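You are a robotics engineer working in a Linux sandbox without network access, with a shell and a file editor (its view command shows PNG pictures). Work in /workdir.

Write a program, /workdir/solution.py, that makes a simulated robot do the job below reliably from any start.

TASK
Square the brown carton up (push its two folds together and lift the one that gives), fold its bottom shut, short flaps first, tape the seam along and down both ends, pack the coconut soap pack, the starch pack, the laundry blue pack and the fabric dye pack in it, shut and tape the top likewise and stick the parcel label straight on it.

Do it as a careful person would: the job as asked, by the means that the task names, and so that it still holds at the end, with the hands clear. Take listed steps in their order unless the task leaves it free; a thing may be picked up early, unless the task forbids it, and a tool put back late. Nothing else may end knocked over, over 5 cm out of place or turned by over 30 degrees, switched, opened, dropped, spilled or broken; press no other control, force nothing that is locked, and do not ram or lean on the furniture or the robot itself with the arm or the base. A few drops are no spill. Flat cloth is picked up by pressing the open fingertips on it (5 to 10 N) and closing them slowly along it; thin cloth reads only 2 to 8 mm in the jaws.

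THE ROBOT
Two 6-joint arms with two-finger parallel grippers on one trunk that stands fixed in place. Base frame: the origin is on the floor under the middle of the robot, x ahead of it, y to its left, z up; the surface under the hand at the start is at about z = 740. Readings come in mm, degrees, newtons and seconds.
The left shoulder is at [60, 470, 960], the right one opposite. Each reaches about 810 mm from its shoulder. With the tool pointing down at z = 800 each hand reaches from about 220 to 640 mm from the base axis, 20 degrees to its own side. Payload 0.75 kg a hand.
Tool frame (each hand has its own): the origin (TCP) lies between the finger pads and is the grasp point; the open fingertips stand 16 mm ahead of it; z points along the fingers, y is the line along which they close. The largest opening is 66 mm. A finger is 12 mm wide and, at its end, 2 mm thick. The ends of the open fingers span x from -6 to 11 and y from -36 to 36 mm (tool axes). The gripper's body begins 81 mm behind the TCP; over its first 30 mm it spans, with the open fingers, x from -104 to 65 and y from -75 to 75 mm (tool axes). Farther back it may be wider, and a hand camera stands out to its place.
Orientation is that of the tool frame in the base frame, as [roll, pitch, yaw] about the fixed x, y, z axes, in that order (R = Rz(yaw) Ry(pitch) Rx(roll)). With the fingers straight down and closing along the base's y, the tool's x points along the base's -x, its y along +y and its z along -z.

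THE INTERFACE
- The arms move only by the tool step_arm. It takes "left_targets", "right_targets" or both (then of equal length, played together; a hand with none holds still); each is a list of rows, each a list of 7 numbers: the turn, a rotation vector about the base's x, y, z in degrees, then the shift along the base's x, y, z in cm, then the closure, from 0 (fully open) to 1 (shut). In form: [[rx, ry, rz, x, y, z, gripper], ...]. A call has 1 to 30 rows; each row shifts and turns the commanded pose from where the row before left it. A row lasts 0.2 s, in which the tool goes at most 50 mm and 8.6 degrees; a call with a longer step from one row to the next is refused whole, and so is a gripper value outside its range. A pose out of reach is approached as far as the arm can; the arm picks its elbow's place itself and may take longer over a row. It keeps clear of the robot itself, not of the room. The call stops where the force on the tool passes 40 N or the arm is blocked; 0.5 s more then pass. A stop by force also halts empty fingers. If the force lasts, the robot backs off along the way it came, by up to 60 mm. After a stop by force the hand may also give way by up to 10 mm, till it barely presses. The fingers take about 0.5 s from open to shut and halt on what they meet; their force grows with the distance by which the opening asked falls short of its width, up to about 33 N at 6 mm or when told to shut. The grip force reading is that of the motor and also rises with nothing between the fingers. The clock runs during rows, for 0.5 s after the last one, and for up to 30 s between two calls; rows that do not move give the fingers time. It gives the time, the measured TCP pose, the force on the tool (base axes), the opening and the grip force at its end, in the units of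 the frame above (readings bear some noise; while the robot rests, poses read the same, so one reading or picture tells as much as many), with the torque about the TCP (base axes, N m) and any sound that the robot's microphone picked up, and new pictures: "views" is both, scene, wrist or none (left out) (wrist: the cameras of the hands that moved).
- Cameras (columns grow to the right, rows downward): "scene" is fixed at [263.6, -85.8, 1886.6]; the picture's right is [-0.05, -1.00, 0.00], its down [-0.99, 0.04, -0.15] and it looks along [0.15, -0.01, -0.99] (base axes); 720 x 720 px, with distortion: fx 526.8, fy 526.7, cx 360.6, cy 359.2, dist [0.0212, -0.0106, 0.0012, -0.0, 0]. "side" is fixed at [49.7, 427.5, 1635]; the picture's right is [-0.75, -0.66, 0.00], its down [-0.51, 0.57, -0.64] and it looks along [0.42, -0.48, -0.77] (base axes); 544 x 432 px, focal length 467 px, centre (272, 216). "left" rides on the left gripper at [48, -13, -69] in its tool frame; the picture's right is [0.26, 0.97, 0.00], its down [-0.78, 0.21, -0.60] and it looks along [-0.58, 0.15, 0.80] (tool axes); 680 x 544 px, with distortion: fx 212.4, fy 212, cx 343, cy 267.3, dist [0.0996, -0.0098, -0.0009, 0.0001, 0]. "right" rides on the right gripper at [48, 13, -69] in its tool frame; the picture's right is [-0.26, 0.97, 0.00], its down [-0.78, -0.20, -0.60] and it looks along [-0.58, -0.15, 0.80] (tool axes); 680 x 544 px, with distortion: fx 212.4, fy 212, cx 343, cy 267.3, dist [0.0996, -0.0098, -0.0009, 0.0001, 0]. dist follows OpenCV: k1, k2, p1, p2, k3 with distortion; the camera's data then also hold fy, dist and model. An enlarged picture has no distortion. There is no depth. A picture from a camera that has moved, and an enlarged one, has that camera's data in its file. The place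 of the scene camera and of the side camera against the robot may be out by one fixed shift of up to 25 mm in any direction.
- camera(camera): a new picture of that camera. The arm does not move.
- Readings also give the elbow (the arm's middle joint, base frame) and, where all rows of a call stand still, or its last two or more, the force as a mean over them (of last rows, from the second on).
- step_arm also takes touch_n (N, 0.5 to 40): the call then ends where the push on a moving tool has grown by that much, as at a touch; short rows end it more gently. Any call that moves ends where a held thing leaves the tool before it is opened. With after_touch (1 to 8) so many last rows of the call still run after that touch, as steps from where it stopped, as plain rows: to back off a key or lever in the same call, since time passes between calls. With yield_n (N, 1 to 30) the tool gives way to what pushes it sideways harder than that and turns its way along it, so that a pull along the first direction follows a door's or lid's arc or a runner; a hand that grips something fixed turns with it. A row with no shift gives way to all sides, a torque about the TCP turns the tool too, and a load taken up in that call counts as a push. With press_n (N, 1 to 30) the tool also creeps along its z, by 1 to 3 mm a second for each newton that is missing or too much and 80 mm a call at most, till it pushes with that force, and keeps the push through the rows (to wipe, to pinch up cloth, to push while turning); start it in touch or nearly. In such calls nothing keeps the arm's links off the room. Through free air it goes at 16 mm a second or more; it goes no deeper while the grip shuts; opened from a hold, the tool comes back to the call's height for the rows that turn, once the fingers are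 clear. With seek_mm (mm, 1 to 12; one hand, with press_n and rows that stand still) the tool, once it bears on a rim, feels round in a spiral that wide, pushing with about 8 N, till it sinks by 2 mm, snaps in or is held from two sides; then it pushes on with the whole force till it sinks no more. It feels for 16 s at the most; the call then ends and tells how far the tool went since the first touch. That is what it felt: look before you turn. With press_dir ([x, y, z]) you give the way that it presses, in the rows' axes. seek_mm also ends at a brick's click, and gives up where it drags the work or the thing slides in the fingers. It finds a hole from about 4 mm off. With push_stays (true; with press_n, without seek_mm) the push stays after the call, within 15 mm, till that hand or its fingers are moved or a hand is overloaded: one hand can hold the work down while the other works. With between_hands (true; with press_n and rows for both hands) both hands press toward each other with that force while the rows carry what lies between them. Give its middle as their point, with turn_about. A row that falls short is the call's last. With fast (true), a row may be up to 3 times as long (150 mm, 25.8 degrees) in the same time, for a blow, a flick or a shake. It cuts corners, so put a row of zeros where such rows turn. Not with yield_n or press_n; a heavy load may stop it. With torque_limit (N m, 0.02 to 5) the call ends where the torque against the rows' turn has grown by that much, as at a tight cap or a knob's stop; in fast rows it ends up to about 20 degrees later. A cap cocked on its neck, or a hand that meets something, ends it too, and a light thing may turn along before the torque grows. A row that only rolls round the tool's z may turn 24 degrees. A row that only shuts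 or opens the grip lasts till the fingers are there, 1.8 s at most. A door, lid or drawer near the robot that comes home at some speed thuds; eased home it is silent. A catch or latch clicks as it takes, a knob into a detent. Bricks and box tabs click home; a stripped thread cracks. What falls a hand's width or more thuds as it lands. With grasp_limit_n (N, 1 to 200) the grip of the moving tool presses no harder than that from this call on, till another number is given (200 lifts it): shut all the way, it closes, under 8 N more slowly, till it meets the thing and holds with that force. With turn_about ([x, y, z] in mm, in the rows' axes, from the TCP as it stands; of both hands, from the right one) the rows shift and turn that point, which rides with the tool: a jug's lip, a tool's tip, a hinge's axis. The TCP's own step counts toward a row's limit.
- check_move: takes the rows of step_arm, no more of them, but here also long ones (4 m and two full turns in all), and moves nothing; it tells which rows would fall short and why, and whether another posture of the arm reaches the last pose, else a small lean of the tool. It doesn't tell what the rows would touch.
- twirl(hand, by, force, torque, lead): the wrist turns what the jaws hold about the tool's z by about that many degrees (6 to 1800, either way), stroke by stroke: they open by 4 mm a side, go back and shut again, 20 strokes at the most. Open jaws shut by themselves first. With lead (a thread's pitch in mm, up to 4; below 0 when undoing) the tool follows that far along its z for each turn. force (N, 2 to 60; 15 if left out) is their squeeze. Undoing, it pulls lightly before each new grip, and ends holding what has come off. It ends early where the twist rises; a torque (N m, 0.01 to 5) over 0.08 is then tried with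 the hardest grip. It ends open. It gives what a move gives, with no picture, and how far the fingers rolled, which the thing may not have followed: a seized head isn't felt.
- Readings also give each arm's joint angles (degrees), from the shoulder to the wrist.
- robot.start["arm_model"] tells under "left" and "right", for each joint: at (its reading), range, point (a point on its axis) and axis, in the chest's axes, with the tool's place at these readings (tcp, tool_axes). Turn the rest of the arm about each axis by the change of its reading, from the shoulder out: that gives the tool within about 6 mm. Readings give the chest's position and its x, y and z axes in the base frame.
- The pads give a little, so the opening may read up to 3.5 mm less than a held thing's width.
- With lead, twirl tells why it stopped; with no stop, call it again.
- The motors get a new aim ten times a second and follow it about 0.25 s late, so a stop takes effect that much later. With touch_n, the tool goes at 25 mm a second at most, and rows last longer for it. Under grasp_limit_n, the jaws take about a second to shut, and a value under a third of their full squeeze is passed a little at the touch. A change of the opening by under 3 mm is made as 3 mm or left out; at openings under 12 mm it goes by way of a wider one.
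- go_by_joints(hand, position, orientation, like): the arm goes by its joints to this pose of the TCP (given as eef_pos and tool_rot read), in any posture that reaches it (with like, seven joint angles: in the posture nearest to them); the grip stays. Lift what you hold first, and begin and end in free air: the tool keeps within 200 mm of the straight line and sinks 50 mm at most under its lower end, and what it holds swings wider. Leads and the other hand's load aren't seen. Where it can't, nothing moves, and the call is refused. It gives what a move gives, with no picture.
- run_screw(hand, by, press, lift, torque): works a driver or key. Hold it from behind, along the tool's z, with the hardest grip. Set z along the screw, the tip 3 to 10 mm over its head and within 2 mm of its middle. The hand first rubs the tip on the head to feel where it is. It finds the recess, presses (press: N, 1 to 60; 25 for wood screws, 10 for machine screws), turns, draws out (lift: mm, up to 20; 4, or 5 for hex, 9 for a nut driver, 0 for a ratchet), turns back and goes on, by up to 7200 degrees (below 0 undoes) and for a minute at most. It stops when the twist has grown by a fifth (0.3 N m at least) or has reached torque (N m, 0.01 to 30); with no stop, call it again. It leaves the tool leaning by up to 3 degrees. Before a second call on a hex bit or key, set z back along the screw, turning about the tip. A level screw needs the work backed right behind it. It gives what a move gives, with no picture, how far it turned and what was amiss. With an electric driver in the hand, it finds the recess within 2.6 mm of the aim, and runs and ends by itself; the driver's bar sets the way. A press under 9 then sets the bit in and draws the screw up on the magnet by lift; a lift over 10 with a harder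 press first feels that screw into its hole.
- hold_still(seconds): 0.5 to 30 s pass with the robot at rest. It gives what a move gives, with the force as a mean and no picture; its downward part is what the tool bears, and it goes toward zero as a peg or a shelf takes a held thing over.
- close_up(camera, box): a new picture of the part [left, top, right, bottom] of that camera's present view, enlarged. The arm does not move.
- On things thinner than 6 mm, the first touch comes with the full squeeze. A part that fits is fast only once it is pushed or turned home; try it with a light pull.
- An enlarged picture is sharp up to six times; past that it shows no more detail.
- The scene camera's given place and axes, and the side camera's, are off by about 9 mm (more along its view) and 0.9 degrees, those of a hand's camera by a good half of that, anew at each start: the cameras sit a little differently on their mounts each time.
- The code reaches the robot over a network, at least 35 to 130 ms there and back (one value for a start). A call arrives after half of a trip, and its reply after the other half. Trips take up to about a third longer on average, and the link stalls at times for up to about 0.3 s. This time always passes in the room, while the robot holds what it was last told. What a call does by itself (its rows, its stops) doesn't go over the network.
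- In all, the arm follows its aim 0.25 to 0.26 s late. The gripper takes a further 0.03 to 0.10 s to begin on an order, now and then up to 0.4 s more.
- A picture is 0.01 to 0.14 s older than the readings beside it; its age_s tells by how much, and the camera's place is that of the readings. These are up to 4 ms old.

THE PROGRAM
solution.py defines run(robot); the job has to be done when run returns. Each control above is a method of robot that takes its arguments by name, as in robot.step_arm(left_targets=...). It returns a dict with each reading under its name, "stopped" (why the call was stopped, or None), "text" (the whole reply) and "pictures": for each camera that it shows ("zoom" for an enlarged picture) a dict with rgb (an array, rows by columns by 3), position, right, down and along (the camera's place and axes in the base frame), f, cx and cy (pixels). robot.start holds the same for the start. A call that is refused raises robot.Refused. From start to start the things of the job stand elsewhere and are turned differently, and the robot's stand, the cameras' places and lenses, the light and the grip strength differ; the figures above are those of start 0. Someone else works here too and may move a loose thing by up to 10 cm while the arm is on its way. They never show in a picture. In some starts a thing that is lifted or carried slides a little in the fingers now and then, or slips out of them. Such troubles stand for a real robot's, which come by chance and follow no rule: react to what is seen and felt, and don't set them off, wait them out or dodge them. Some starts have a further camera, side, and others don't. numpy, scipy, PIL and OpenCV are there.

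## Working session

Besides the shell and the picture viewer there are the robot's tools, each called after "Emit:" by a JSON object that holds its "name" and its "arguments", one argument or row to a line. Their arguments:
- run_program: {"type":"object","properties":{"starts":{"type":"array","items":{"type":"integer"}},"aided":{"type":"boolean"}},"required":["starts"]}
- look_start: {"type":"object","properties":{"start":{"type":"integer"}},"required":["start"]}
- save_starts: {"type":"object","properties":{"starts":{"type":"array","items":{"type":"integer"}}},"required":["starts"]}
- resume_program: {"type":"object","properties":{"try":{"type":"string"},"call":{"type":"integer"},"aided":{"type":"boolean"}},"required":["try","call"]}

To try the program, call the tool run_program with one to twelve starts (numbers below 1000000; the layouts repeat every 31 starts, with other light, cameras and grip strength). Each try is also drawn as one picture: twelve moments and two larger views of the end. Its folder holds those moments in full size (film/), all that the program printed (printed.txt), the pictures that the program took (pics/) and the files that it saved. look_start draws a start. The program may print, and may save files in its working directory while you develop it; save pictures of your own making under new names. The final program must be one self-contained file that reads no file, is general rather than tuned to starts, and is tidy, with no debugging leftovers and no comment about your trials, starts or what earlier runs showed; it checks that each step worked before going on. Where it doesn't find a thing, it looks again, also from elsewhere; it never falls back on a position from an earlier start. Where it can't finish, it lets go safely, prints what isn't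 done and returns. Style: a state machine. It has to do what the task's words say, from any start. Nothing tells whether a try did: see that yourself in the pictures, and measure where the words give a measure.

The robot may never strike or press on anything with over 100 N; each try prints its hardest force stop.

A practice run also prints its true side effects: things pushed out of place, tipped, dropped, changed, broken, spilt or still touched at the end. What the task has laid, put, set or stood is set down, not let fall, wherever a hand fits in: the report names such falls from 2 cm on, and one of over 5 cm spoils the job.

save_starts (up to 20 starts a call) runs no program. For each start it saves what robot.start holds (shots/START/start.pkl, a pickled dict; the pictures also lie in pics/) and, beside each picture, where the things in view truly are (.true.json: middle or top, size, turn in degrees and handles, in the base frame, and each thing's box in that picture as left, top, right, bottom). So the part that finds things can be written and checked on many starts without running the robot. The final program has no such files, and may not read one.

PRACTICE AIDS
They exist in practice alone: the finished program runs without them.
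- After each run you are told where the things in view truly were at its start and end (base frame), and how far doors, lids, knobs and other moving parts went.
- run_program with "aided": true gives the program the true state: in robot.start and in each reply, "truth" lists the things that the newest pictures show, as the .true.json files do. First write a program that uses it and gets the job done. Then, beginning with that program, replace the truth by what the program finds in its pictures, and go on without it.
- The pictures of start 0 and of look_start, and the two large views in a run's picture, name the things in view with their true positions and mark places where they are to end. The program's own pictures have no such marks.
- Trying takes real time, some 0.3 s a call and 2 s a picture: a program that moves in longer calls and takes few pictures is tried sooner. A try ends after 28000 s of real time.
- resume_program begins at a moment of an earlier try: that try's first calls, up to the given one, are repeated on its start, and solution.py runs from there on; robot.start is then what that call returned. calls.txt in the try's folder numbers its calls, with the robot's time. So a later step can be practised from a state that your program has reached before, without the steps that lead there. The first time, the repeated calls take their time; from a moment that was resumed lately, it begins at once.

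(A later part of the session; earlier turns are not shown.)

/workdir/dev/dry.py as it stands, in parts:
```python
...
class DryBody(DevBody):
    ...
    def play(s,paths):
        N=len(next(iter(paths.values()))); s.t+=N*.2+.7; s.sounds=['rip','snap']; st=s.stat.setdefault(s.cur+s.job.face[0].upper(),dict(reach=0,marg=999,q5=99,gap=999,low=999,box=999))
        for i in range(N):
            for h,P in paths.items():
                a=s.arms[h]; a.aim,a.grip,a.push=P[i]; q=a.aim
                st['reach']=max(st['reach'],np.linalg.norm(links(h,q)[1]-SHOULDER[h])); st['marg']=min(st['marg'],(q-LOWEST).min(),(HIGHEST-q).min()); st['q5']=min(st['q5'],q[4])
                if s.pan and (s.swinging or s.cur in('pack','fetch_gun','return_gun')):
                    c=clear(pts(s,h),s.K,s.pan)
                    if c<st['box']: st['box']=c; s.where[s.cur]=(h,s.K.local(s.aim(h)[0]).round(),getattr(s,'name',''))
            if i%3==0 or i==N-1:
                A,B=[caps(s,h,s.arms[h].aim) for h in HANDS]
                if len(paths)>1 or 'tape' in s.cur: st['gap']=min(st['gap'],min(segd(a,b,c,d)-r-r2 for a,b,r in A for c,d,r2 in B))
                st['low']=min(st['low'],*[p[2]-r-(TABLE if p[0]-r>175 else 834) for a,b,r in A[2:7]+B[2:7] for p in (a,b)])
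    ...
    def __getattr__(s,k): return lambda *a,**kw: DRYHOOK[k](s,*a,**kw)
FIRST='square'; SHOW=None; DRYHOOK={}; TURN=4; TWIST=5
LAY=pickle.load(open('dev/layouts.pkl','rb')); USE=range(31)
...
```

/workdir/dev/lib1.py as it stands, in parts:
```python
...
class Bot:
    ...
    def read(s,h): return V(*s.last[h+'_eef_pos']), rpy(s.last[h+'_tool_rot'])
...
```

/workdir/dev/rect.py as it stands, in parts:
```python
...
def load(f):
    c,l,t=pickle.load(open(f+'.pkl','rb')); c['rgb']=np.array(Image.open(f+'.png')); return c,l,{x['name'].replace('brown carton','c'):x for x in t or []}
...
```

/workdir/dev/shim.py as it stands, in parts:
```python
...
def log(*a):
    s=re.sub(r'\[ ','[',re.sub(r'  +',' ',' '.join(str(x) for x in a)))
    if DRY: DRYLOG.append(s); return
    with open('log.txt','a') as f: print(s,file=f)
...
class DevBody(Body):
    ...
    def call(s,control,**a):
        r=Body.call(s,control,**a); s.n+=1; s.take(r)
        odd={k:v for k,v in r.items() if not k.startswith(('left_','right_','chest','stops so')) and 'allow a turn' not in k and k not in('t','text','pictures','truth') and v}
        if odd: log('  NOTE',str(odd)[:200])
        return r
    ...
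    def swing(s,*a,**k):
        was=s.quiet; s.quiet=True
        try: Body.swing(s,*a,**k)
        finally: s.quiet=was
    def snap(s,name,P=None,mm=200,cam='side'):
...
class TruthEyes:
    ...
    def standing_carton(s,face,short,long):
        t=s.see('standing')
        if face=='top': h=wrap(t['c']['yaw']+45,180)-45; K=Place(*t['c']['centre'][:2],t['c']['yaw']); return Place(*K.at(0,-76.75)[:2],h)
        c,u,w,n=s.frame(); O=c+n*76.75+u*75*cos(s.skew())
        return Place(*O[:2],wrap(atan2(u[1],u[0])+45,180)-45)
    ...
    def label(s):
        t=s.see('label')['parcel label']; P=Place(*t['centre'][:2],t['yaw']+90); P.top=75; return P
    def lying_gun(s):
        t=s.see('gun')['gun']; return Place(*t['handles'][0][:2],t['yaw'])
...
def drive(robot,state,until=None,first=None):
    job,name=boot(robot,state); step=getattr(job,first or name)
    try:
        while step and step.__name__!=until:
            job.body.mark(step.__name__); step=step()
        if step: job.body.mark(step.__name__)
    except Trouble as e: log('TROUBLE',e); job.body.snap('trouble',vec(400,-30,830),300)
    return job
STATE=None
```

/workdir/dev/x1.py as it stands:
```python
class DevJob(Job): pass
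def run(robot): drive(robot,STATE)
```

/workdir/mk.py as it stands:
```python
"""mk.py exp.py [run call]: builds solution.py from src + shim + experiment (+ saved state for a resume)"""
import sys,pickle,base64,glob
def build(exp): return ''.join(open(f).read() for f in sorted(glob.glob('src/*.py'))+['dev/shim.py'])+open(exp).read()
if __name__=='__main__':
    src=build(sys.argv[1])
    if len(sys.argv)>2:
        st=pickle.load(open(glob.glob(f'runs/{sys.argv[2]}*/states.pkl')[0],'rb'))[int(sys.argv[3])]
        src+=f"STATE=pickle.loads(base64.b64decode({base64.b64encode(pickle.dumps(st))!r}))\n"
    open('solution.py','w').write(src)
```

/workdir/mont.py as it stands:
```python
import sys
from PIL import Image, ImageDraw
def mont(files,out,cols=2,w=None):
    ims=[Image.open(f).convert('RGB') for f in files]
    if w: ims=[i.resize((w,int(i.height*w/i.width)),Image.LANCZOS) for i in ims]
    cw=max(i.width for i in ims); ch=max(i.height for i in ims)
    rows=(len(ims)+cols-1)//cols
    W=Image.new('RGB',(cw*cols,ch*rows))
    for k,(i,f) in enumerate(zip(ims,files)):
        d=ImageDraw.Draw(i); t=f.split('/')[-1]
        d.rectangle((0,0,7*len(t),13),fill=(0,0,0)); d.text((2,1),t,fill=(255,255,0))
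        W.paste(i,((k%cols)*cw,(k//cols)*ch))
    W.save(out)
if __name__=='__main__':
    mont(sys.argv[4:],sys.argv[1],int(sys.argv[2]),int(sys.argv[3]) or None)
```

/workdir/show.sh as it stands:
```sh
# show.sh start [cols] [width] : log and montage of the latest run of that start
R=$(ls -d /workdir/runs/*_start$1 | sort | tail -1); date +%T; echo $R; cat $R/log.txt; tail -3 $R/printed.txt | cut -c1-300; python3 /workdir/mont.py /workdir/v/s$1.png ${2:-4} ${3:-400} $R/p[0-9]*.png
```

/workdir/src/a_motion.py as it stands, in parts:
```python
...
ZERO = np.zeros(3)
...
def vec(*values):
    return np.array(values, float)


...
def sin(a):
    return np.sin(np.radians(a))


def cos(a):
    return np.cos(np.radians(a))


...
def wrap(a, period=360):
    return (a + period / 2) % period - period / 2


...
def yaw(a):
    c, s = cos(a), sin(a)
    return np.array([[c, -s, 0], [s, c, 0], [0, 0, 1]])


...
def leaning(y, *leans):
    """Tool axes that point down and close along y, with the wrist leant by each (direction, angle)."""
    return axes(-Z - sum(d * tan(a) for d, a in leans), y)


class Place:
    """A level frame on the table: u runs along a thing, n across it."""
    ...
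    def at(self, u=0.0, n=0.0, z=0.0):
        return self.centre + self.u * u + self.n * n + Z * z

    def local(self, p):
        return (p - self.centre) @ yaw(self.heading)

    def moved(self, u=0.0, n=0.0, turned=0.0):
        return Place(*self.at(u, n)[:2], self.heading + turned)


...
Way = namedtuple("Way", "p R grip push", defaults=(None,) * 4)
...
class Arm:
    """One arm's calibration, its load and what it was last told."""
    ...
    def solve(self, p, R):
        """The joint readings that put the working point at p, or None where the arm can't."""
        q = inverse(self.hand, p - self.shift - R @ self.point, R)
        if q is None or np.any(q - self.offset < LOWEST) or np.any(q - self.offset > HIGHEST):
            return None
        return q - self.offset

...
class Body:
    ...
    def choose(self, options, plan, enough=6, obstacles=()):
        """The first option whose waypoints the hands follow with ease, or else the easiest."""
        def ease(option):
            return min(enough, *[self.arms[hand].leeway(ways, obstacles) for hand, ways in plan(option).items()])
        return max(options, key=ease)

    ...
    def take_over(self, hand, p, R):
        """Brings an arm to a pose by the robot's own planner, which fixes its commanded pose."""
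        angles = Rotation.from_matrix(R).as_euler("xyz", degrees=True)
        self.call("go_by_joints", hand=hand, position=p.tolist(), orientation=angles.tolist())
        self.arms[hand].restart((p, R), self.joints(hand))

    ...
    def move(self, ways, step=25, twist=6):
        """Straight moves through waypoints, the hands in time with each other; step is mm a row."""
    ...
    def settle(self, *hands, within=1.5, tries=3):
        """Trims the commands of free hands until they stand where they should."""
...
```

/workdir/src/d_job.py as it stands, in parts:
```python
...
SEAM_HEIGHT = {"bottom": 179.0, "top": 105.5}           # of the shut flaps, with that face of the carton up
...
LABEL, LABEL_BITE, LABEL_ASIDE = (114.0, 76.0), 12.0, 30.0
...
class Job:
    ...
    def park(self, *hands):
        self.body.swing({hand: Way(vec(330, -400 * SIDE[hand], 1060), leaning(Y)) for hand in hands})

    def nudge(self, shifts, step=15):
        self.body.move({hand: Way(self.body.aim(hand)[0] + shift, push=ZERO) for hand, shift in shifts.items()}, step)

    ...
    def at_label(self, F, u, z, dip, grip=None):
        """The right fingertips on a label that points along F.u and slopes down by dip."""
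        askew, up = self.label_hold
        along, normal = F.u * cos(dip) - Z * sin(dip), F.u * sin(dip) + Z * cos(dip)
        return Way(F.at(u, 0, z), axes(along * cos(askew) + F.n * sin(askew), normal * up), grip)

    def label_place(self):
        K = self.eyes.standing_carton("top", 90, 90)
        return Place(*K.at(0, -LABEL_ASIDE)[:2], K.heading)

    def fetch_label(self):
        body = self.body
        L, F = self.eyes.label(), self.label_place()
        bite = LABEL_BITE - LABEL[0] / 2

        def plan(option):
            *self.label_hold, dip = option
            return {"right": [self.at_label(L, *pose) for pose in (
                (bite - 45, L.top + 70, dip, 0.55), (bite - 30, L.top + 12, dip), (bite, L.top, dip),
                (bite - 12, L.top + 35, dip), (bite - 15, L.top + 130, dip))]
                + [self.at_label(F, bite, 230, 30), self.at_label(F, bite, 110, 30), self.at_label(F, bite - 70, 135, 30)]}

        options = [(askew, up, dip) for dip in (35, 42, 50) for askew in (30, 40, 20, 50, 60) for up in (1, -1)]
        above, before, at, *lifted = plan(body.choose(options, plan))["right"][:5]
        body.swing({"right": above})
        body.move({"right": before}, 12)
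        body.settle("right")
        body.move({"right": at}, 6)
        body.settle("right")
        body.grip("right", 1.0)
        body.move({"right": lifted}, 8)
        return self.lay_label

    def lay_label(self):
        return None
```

```bash
cd /workdir; python3 - <<'E'
s=open('src/d_job.py').read()
i=s.index("    def label_place(self):")
s=s[:i]+'''    def label_place(self):
        return self.eyes.standing_carton("top", 90, 90).moved(0, LABEL_ASIDE)

    def label_ways(self, F):
        """Brings the label's far end down on the carton and lowers the near end round it."""
        top, free = SEAM_HEIGHT["top"], LABEL[0] - LABEL_BITE
        arc = [self.at_label(F, LABEL[0] / 2 - free * cos(slope), top + 3 + free * sin(slope), dip)
               for slope, dip in ((48, 38), (36, 36), (24, 34), (12, 33), (3, 32))]
        return [Way(arc[0].p + Z * 50, arc[0].R), *arc]

    def fetch_label(self):
        body = self.body
        L, F = self.eyes.label(), self.label_place()
        bite = LABEL_BITE - LABEL[0] / 2
        between = Way(vec(400, -280, 1050), leaning(yaw(-90) @ Y))

        def plan(option):
            *self.label_hold, dip = option
            poses = ((bite - 45, L.top + 70, dip, 0.55), (bite - 30, L.top + 12, dip), (bite, L.top, dip),
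                     (bite - 12, L.top + 35, dip), (bite - 15, L.top + 150, dip))
            return {"right": [*[self.at_label(L, *pose) for pose in poses], between, *self.label_ways(F)]}

        options = [(askew, 1, dip) for dip in (35, 42, 50) for askew in (30, 40, 20, 50, 60)]
        above, before, at, *lifted = plan(body.choose(options, plan))["right"][:5]
        body.swing({"right": above})
        body.move({"right": before}, 12)
        body.settle("right")
        body.move({"right": at}, 6)
        body.settle("right")
        body.grip("right", 1.0)
        body.move({"right": lifted}, 8)
        body.swing({"right": between})
        return self.lay_label

    def lay_label(self):
        body = self.body
        F, top = self.label_place(), SEAM_HEIGHT["top"]
        above, *arc = self.label_ways(F)
        R = leaning(F.u, (F.n, 36), (-F.u, 5))
        body.swing({"right": above, "left": Way(F.at(35, 50, top + 90), R, 1.0)})
        self.eyes.label_in_hand(self)
        body.move({"right": arc[0]}, 10)
        body.settle("right")
        body.move({"right": arc[1:]}, 6)
        body.move({"left": [Way(F.at(30, 5, top + 30)), Way(F.at(30, 0, top + 1)), Way(push=-Z * 10)]}, 8)
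        body.move({"left": Way(F.at(0, 0, top + 1))}, 6)
        self.eyes.label_in_hand(self)
        body.grip("right", 0.75)
        body.move({"right": [Way(arc[-1].p - F.u * 28 + Z * 6), Way(arc[-1].p - F.u * 45 + Z * 90)]}, 6)
        self.eyes.label_in_hand(self)
        self.nudge({"left": Z * 50})
        self.park("right")
        return self.rub_label

    def rub_label(self):
        body = self.body
        F, top = self.label_place(), SEAM_HEIGHT["top"]
        R = leaning(F.n, (-F.u, 28))
        body.swing({"left": Way(F.at(0, 0, top + 50), R, 0.2)})
        for grip in (0.2, 0.7):
            body.move({"left": [Way(F.at(0, 0, top + 15), grip=grip), Way(F.at(0, 0, top + 3)), Way(push=-Z * 12)]}, 8)
            body.move({"left": [Way(F.at(-52, 0, top + 3)), Way(F.at(52, 0, top + 3))]}, 8)
            self.nudge({"left": Z * 25})
        self.nudge({"left": Z * 60})
        self.park("left")
        self.eyes.label_in_hand(self)
        return None
'''
open('src/d_job.py','w').write(s)
s=open('dev/shim.py').read()
s=s.replace("    def lying_gun(s):","""    def label_in_hand(s,job):
        b=s.body; b.snap('lab',vec(400,-20,870),130); t=b.truth.get('parcel label'); K=s.K
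        if t: log('  L',K.local(vec(*t['centre'])).round(),round(wrap(t['yaw']+90-K.heading,180)),{k:v for k,v in t.items() if k not in('name','centre','yaw','box')})
    def lying_gun(s):""").replace("return Place(*K.at(0,-76.75)[:2],h)","s.K=Place(*K.at(0,-76.75)[:2],h); return s.K")
open('dev/shim.py','w').write(s)
s=open('dev/dry.py').read()
s=s.replace("DRYHOOK={};","DRYHOOK={'label_in_hand':lambda *a:0};").replace("if len(paths)>1 or 'tape' in s.cur","if len(paths)>1 or 'tape' in s.cur or 'label' in s.cur")
open('dev/dry.py','w').write(s)
E
python3 dev/dry.py dev/x1.py 'FIRST="fetch_label";TURN=8;SHOW="job.label_hold[0]"' | sed 's/array//g'
```

```text
0 30 | 1 30 | 2 30 | 3 30 | 4 30 | 5 30 | 6 fetch_label top  the right arm can't reach [ 297. -427.  885.]
6 30 | 7 30 | 8 30 | 9 30 | 10 30 | 11 30 | 12 30 | 13 30 | 14 30 | 15 30 | 16 30 | 17 30 | 18 30 | 19 30 | 20 30 | 21 30 | 22 30 | 23 30 | 24 30 | 25 30 | 26 30 | 27 30 | 28 30 | 29 30 | 30 30 | t 80.80000000000001
fetch_labelT reach 495(0) marg 3(25) q5 15(2) gap 589(2) low -24(16) box 201(18) 
lay_labelT reach 593(0) marg 11(0) q5 54(0) gap 19(1) low 84(0) box 86(1) 
rub_labelT reach 586(0) marg 17(0) q5 37(1) gap 264(0) low 153(0) box 26(1) 
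```

```bash
cd /workdir; sed -i 's/leaning(yaw(-90) @ Y))/leaning(-X))/' src/d_job.py; python3 dev/dry.py dev/x1.py 'FIRST="fetch_label";TURN=8;SHOW="job.label_hold[0]"' | sed 's/array//g'
cat > dev/x2.py <<'E'
class DevJob(Job):
    def ends(s):
        b=s.body; K=s.eyes.standing_carton('top',90,90)
        b.swing({'right':Way(K.at(190,-20,170),leaning(-K.n,(K.u,10)),0.0)}); b.snap('endR',cam='right'); s.park('right')
        return s.fetch_label
def run(robot): drive(robot,STATE,first='ends')
E
python3 - <<'E'
import sys; sys.path.insert(0,'.')
import mk; exec(mk.build('dev/x1.py'))
K=Place(389,-44,-29); a=Arm('right')
print(a.solve(K.at(190,-20,170),leaning(-K.n,(K.u,10))))
E
python3 mk.py dev/x2.py 054_start15 261
```

```text
0 30 | 1 30 | 2 40 | 3 30 | 4 30 | 5 30 | 6 30 | 7 30 | 8 60 | 9 30 | 10 30 | 11 30 | 12 30 | 13 50 | 14 30 | 15 30 | 16 30 | 17 30 | 18 30 | 19 30 | 20 30 | 21 60 | 22 50 | 23 30 | 24 30 | 25 50 | 26 50 | 27 30 | 28 30 | 29 30 | 30 30 | t 78.60000000000001
fetch_labelT reach 495(0) marg 4(6) q5 21(6) gap 545(0) low 12(6) box 201(18) 
lay_labelT reach 593(0) marg 11(0) q5 32(8) gap 19(1) low 42(8) box 69(8) 
rub_labelT reach 586(0) marg 17(0) q5 37(1) gap 264(0) low 153(0) box 26(1) 
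None
```

```bash
cd /workdir; sed -i 's/Way(K.at(190,-20,170),leaning(-K.n,(K.u,10)),0.0)/Way(K.at(215,-20,130),leaning(K.u,(-K.n,15),(K.u,15)),0.0)/' dev/x2.py
python3 - <<'E'
import sys; sys.path.insert(0,'.')
import mk; exec(mk.build('dev/x1.py'))
K=Place(389,-44,-29); a=Arm('right')
print(a.solve(K.at(215,-20,130),leaning(K.u,(-K.n,15),(K.u,15))))
E
python3 mk.py dev/x2.py 054_start15 261
```

```text
[ 23.6  53.6  39.8  20.7  84.1 139. ]
```

Emit:
{"name": "resume_program", "arguments": {
  "try": "054_start15",
  "call": 261,
  "aided": true
}}

```text
start 15: the program ran to its end; ended at 655 s after 41 calls; force stops 0; side effects: none; picture: runs/055_start15/film.png
truly, at the start (base frame, mm): brown carton middle [446.0, -10.0, 742.0], turned -90.0 degrees; coconut soap pack middle [427.0, 347.0, 762.0], turned -34.0 degrees; brown carton inside top [401.0, -10.0, 818.0], turned -90.0 degrees; starch pack middle [377.0, 274.0, 761.0], turned -34.0 degrees; laundry blue pack middle [533.0, 274.0, 759.0], turned -34.0 degrees; fabric dye pack middle [483.0, 202.0, 758.0], turned -34.0 degrees; parcel label middle [420.0, -522.0, 815.0], turned -90.0 degrees; brown carton back bottom flap middle [357.0, -160.0, 751.0], turned to 0.0 degrees (shut 90.0, open 0.0); brown carton back wall middle [446.0, -160.0, 751.0], turned to 178.0 degrees (shut 90.0, open 0.0); brown carton front bottom flap middle [357.0, -10.0, 742.0], turned to 0.0 degrees (shut 90.0, open 0.0); brown carton left bottom flap middle [361.0, 25.0, 748.0], turned to 0.0 degrees (shut 90.0, open 0.0); goods tray middle [455.0, 274.0, 745.0], turned -124.0 degrees; brown carton left wall middle [446.0, 25.0, 748.0], turned to 2.0 degrees (shut 90.0, open 0.0); brown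 carton back top flap middle [535.0, -160.0, 751.0], turned to 0.0 degrees (shut 90.0, open 0.0); brown carton front top flap middle [535.0, -10.0, 742.0], turned to 0.0 degrees (shut 90.0, open 0.0); brown carton left top flap middle [531.0, 25.0, 748.0], turned to 0.0 degrees (shut 90.0, open 0.0)
truly, at the end (base frame, mm): brown carton middle [436.0, -163.0, 792.0], turned 151.0 degrees; brown carton inside top [472.0, -95.0, 748.0], turned 151.0 degrees; starch pack middle [544.0, -95.0, 764.0], turned -31.0 degrees; laundry blue pack middle [416.0, -103.0, 762.0], turned -28.0 degrees; fabric dye pack middle [444.0, -49.0, 761.0], turned -29.0 degrees; parcel label middle [489.0, -66.0, 845.0], turned -119.0 degrees; label feeder middle [448.0, -522.0, 777.0], turned -90.0 degrees; blue tape gun middle [457.0, -378.0, 769.0], turned -4.0 degrees; goods tray middle [455.0, 274.0, 745.0], turned -124.0 degrees; brown carton front top flap middle [454.0, -129.0, 843.0], turned to 90.6 degrees (shut 90.0, open 0.0); orange t-shirt middle [404.0, 634.0, 776.0], its own corners (two of the hem, then the upper outer ends) [[325.0, 630.0, 745.0], [397.0, 638.0, 745.0], [453.0, 536.0, 745.0], [349.0, 711.0, 745.0]], the middle of its top edge [488.0, 611.0, 749.0], 20% lying open; white wash basket middle [401.0, 625.0, 780.0], turned -90.0 degrees; brown carton left top flap middle [537.0, -131.0, 837.0], turned to 93.9 degrees (shut 90.0, open 0.0); brown carton right top flap middle [408.0, -60.0, 836.0], turned to 94.1 degrees (shut 90.0, open 0.0); brown carton back top flap middle [491.0, -61.0, 843.0], turned to 90.6 degrees (shut 90.0, open 0.0)
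truly, parts that move: brown carton back bottom flap turns from 90 (shut) to 0 (open) degrees: 0 at the start, 0 to 90.1 on the way, 90 at the end; brown carton back wall turns from 90 (shut) to 0 (open) degrees: 178 at the start, 90 to 178 on the way, 90.1 at the end; brown carton front bottom flap turns from 90 (shut) to 0 (open) degrees: 0 at the start, 0 to 90.1 on the way, 90 at the end; brown carton left bottom flap turns from 90 (shut) to 0 (open) degrees: 0 at the start, 0 to 89.7 on the way, 89.7 at the end; brown carton left wall turns from 90 (shut) to 0 (open) degrees: 2 at the start, 2 to 90 on the way, 89.9 at the end; brown carton back top flap turns from 90 (shut) to 0 (open) degrees: 0 at the start, -40.9 to 90.8 on the way, 90.6 at the end; brown carton front top flap turns from 90 (shut) to 0 (open) degrees: 0 at the start, -36.4 to 90.9 on the way, 90.6 at the end; brown carton left top flap turns from 90 (shut) to 0 (open) degrees: 0 at the start, 0 to 98.1 on the way, 93.9 at the end
```

```bash
cd /workdir; sh show.sh 15 4 450
```

```text
21:37:19
/workdir/runs/055_start15
== ends @261 t565
 T fT91 lT97 lW90 ([352, -111, 792], 151.0, 90)
 T bB90 bT91 bW90 fB90 fT91 lB90 lT97 lW90 ([352, -111, 792], 151.0, 90)
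== fetch_label @265 t573
 T fT91 lT97 lW90 ([352, -111, 792], 151.0, 90)
 T fT91 lT97 lW90 ([352, -111, 792], 151.0, 90)
#273 grip r 1.00 -> 4.0 F33.1 1.1s
== lay_label @275 t594
 T bT91 fT91 lB90 lT97 lW90 rT97 ([352, -111, 792], 151.0, 90)
 T bB90 bT91 bW90 fT91 lB90 lT97 lW90 rT97 rW90 ([352, -111, 792], 151.0, 90)
 L [20. 31. 203.] 0 {'size': [76.0, 114.0, 0.0], 'tilt': 52, 'foot_top_z': [900.0, 986.0]}
 T bB90 bT91 bW90 fT91 lT96 lW90 rB90 rT96 rW90 ([349, -107, 792], 152.0, 90)
 L [-3. 36. 115.] 0 {'size': [76.0, 114.0, 0.0], 'tilt': 1, 'foot_top_z': [844.0, 866.0]}
#286 grip r 0.75 -> 16.1 F0.0 2.2s
 T bB90 bT91 bW90 fB90 fT91 lB90 lT95 lW90 rT95 ([348, -107, 792], 152.0, 90)
 L [-6. 35. 105.] 0 {'size': [76.0, 114.0, 0.0], 'tilt': 1, 'foot_top_z': [844.0, 847.0]}
== rub_label @291 t629
 T bB90 bT91 bW90 fT91 lB90 lT95 lW90 rT95 rW90 ([348, -107, 792], 152.0, 90)
 T bT91 fT91 lT94 rT94 ([436, -163, 792], 151.0, 90)
 L [105. 26. 105.] -1 {'size': [76.0, 114.0, 0.0], 'tilt': 1, 'foot_top_z': [844.0, 847.0]}
```

View /workdir/v/s15.png

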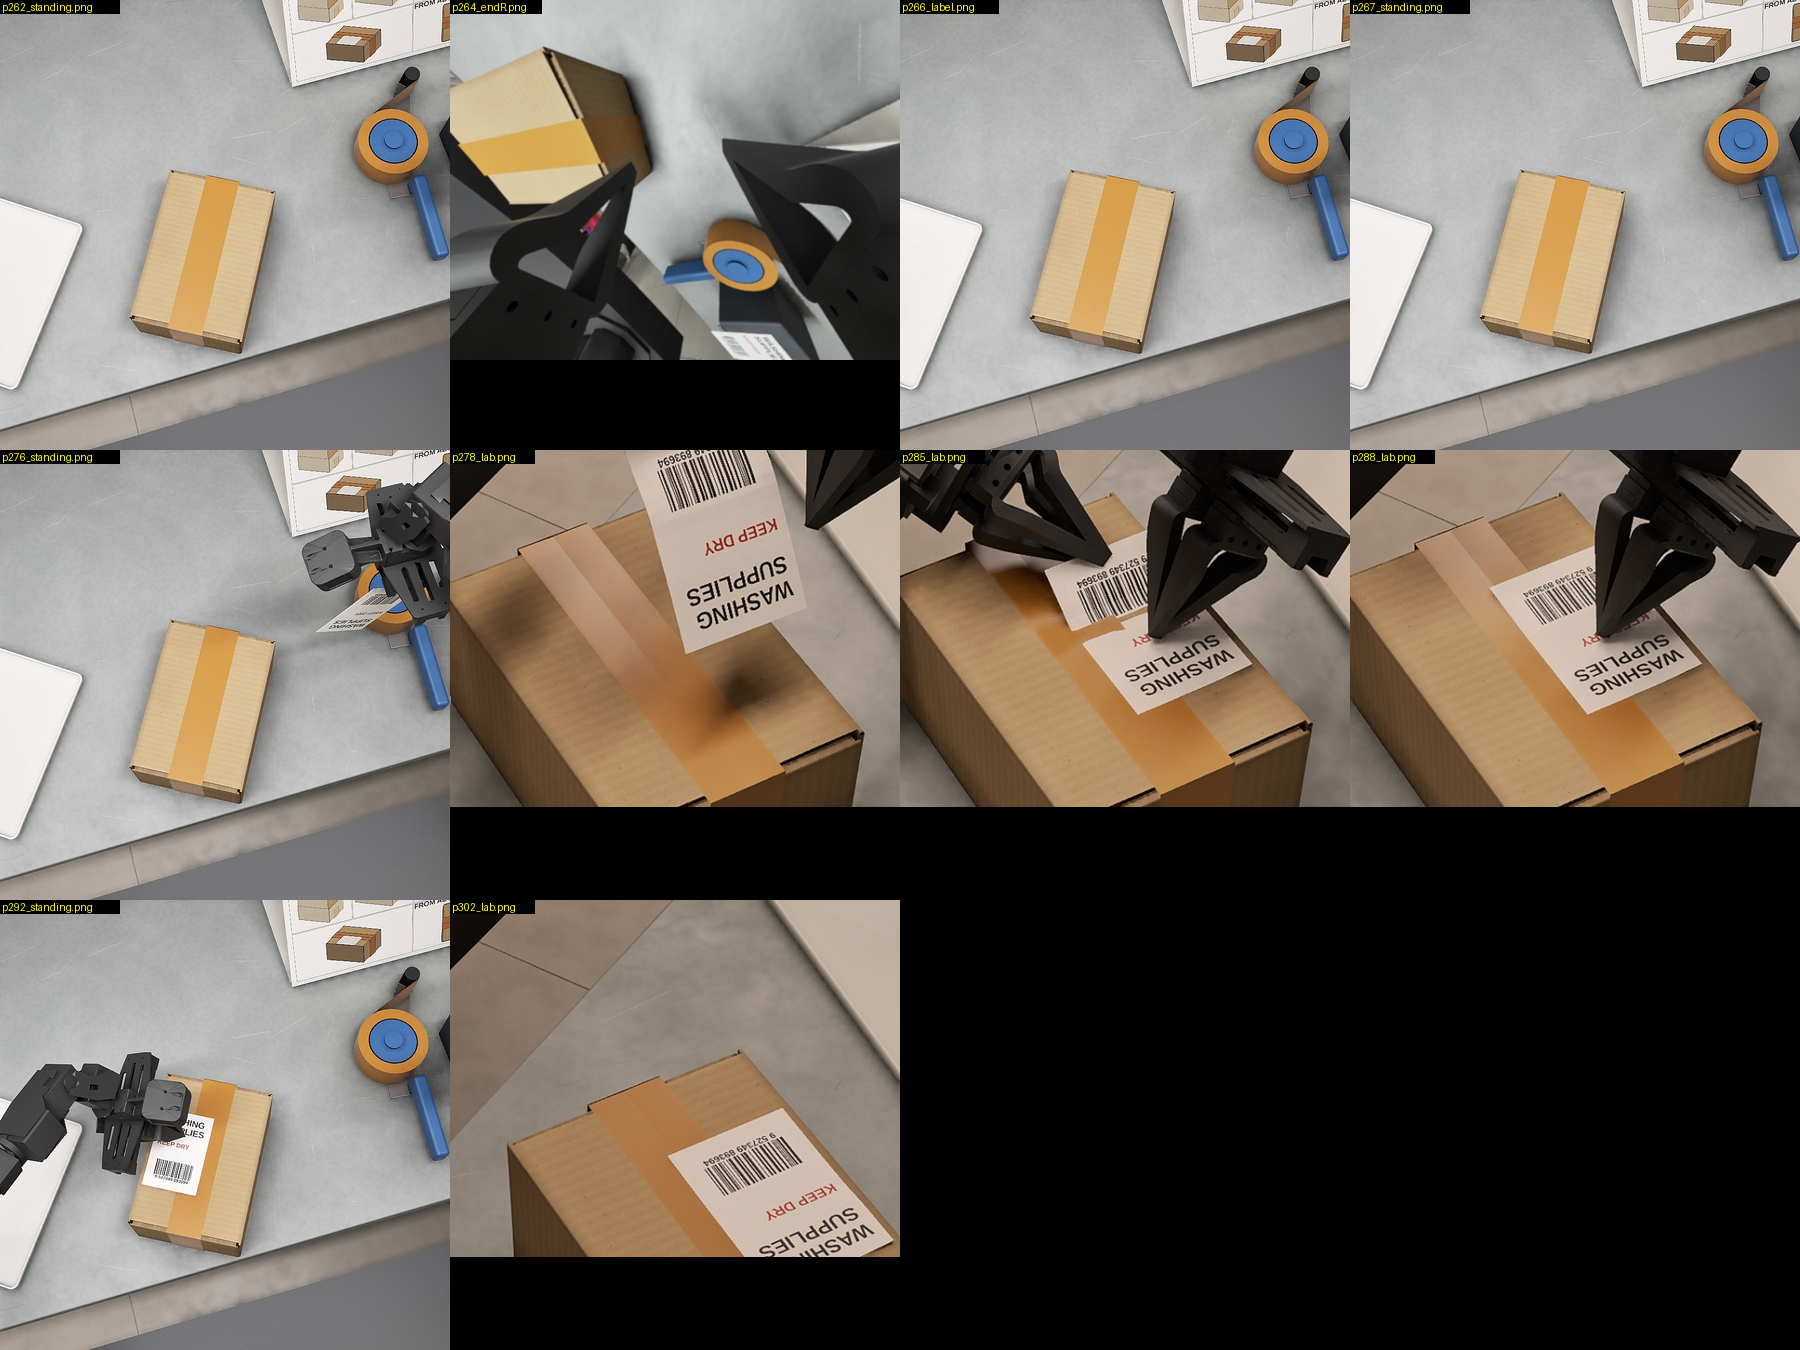

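```bash
cd /workdir; python3 - <<'E'
from PIL import Image
import numpy as np
a=Image.open('runs/055_start15/p264_endR.png').crop((130,110,330,290)).resize((800,720),Image.LANCZOS)
a=Image.fromarray((255*(np.array(a)/255.)**0.6).astype('u1'))
b=Image.open('runs/054_start15/p253_cut.png'); w,h=b.size; b=b.crop((w//2-20,h//2,w,h)).resize((876,648),Image.LANCZOS); b=Image.fromarray((255*(np.array(b)/255.)**0.6).astype('u1'))
o=Image.new('RGB',(1676,720)); o.paste(a,(0,0)); o.paste(b,(800,0)); o.save('v/a.png')
E
```

```text
(no output)
```

View /workdir/v/a.png

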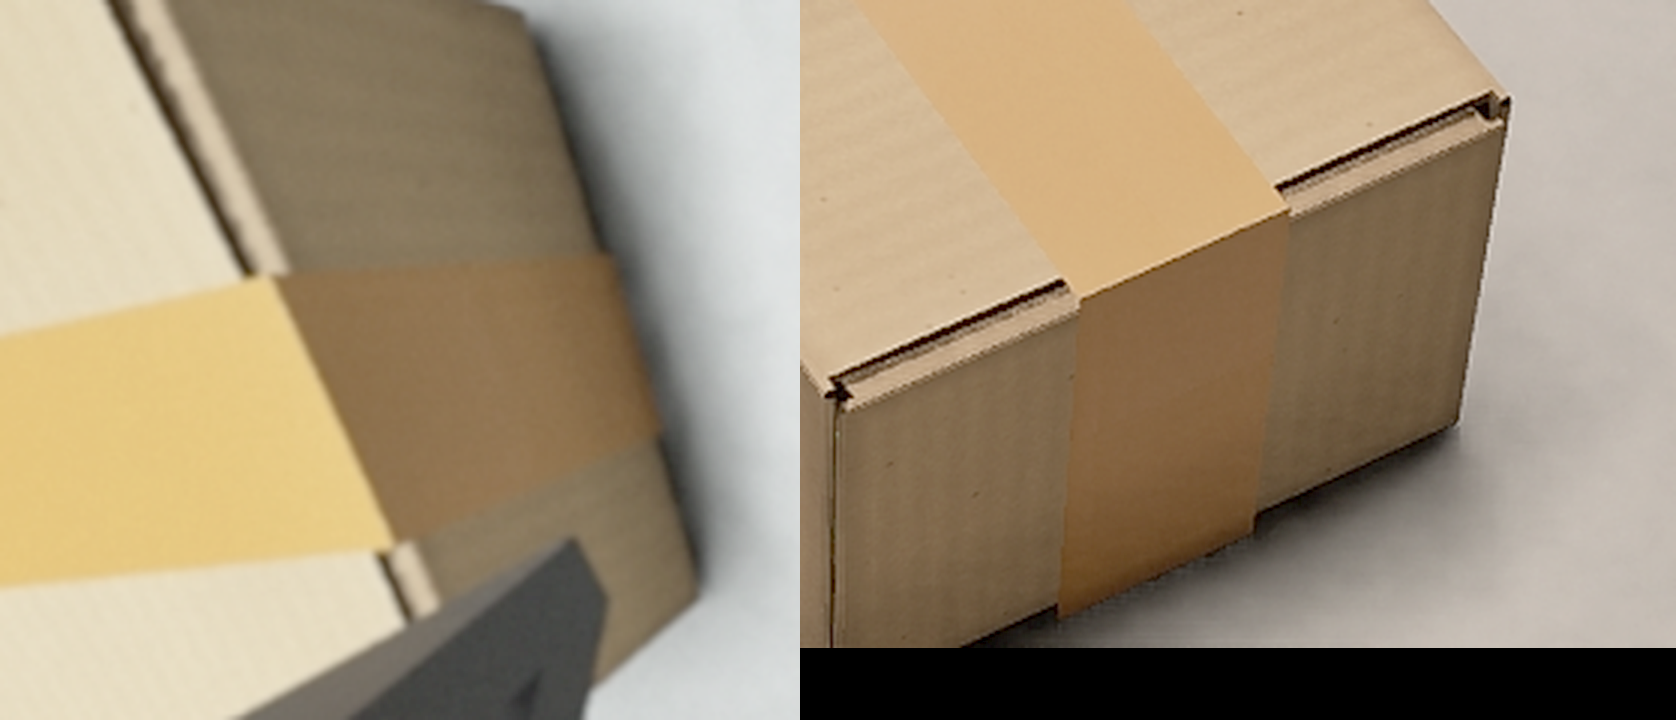

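```bash
cd /workdir; python3 - <<'E'
s=open('src/d_job.py').read()
i=s.index("    def rub_label(self):")
s=s[:i]+'''    def press_label(self):
        body = self.body
        F, top = self.label_place(), SEAM_HEIGHT["top"]
        R = leaning(F.n, (-F.u, 28))
        body.swing({"left": Way(F.at(0, 0, top + 50), R, 0.2)})
        for u, grip in ((0, 0.2), (44, 0.2), (44, 0.8), (-44, 0.8), (-44, 0.2)):
            body.move({"left": [Way(F.at(u, 0, top + 20), grip=grip), Way(F.at(u, 0, top + 3)), Way(push=-Z * 12),
                                Way(push=ZERO), Way(F.at(u, 0, top + 20))]}, 10)
        self.nudge({"left": Z * 60})
        self.park("left")
        self.eyes.label_in_hand(self)
        return None
'''
s=s.replace("return self.rub_label","return self.press_label").replace("(12, 33), (3, 32))","(13, 33), (5, 32))")
open('src/d_job.py','w').write(s)
import pickle,numpy as np
from PIL import Image
ims=[]
for i in range(31):
    S=pickle.load(open(f'shots/{i}/start.pkl','rb')); c=S['pictures']['scene']
    P=np.array([430,-60,740])-c['position']; d=P@c['along']; u=c['cx']+c['f']*(P@c['right'])/d; v=c['cy']+c['f']*(P@c['down'])/d
    print(i,np.round(c['position']).astype(int),c['rgb'].shape[:2],round(c['f']),'side' in S['pictures'],end=' | ')
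    ims.append(Image.fromarray(c['rgb']).crop((int(u-280),int(v-140),int(u+280),int(v+110))).resize((448,200),Image.LANCZOS))
o=Image.new('RGB',(448*4,200*8))
for i,m in enumerate(ims): o.paste(m,(i%4*448,i//4*200))
o.save('v/a.png'); print({k:v for k,v in c.items() if k!='rgb'})
E
```

```text
0 [ 264  -86 1887] (720, 720) 527 True | 1 [ 207 -227 1863] (720, 720) 503 True | 2 [ 203  -87 1844] (720, 720) 518 True | 3 [ 804    4 2005] (720, 720) 538 True | 4 [ -89  113 2143] (720, 720) 793 True | 5 [ 685  122 1906] (720, 720) 592 True | 6 [ 195  381 2152] (720, 720) 772 True | 7 [ 723  120 1911] (720, 720) 500 True | 8 [ 266  122 1848] (720, 720) 612 True | 9 [ -93    3 1491] (720, 720) 340 True | 10 [  76  -69 1867] (720, 720) 558 True | 11 [ 551 -112 1896] (720, 720) 498 True | 12 [ 112  -90 2055] (720, 720) 686 True | 13 [ 683 -250 1861] (720, 720) 517 True | 14 [ -58 -146 2157] (720, 720) 717 True | 15 [  98    7 1864] (720, 720) 676 True | 16 [ 340  138 1842] (720, 720) 622 True | 17 [ 196 -409 1835] (720, 720) 534 True | 18 [ 160   65 1890] (720, 720) 658 True | 19 [ 424  -12 1893] (720, 720) 575 True | 20 [ 541   60 1861] (720, 720) 518 True | 21 [ 613 -194 1918] (720, 720) 573 True | 22 [ 339  238 1885] (720, 720) 514 True | 23 [ 107  273 1929] (720, 720) 762 True | 24 [ 267  127 1865] (720, 720) 674 True | 25 [ 101  282 1829] (720, 720) 600 True | 26 [ 670  191 1839] (720, 720) 652 True | 27 [ 219 -211 1855] (720, 720) 504 True | 28 [ 306 -104 1910] (720, 720) 508 True | 29 [-120   -3 1458] (720, 720) 323 True | 30 [ 211  -74 1885] (720, 720) 554 True | {'position': array([ 210.9,  -74. , 1885.4]), 'right': array([ 0.0956, -0.9954,  0.    ]), 'down': array([-0.9642, -0.0927, -0.2484]), 'along': array([ 0.2472,  0.0238, -0.9687]), 'f': 554.5, 'cx': 360.6, 'cy': 359.2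, 'fy': 554.4, 'dist': array([ 0.0212, -0.0106,  0.0012, -0.    ,  0.    ]), 'model': 'radial', 'age_s': 0.096}
```

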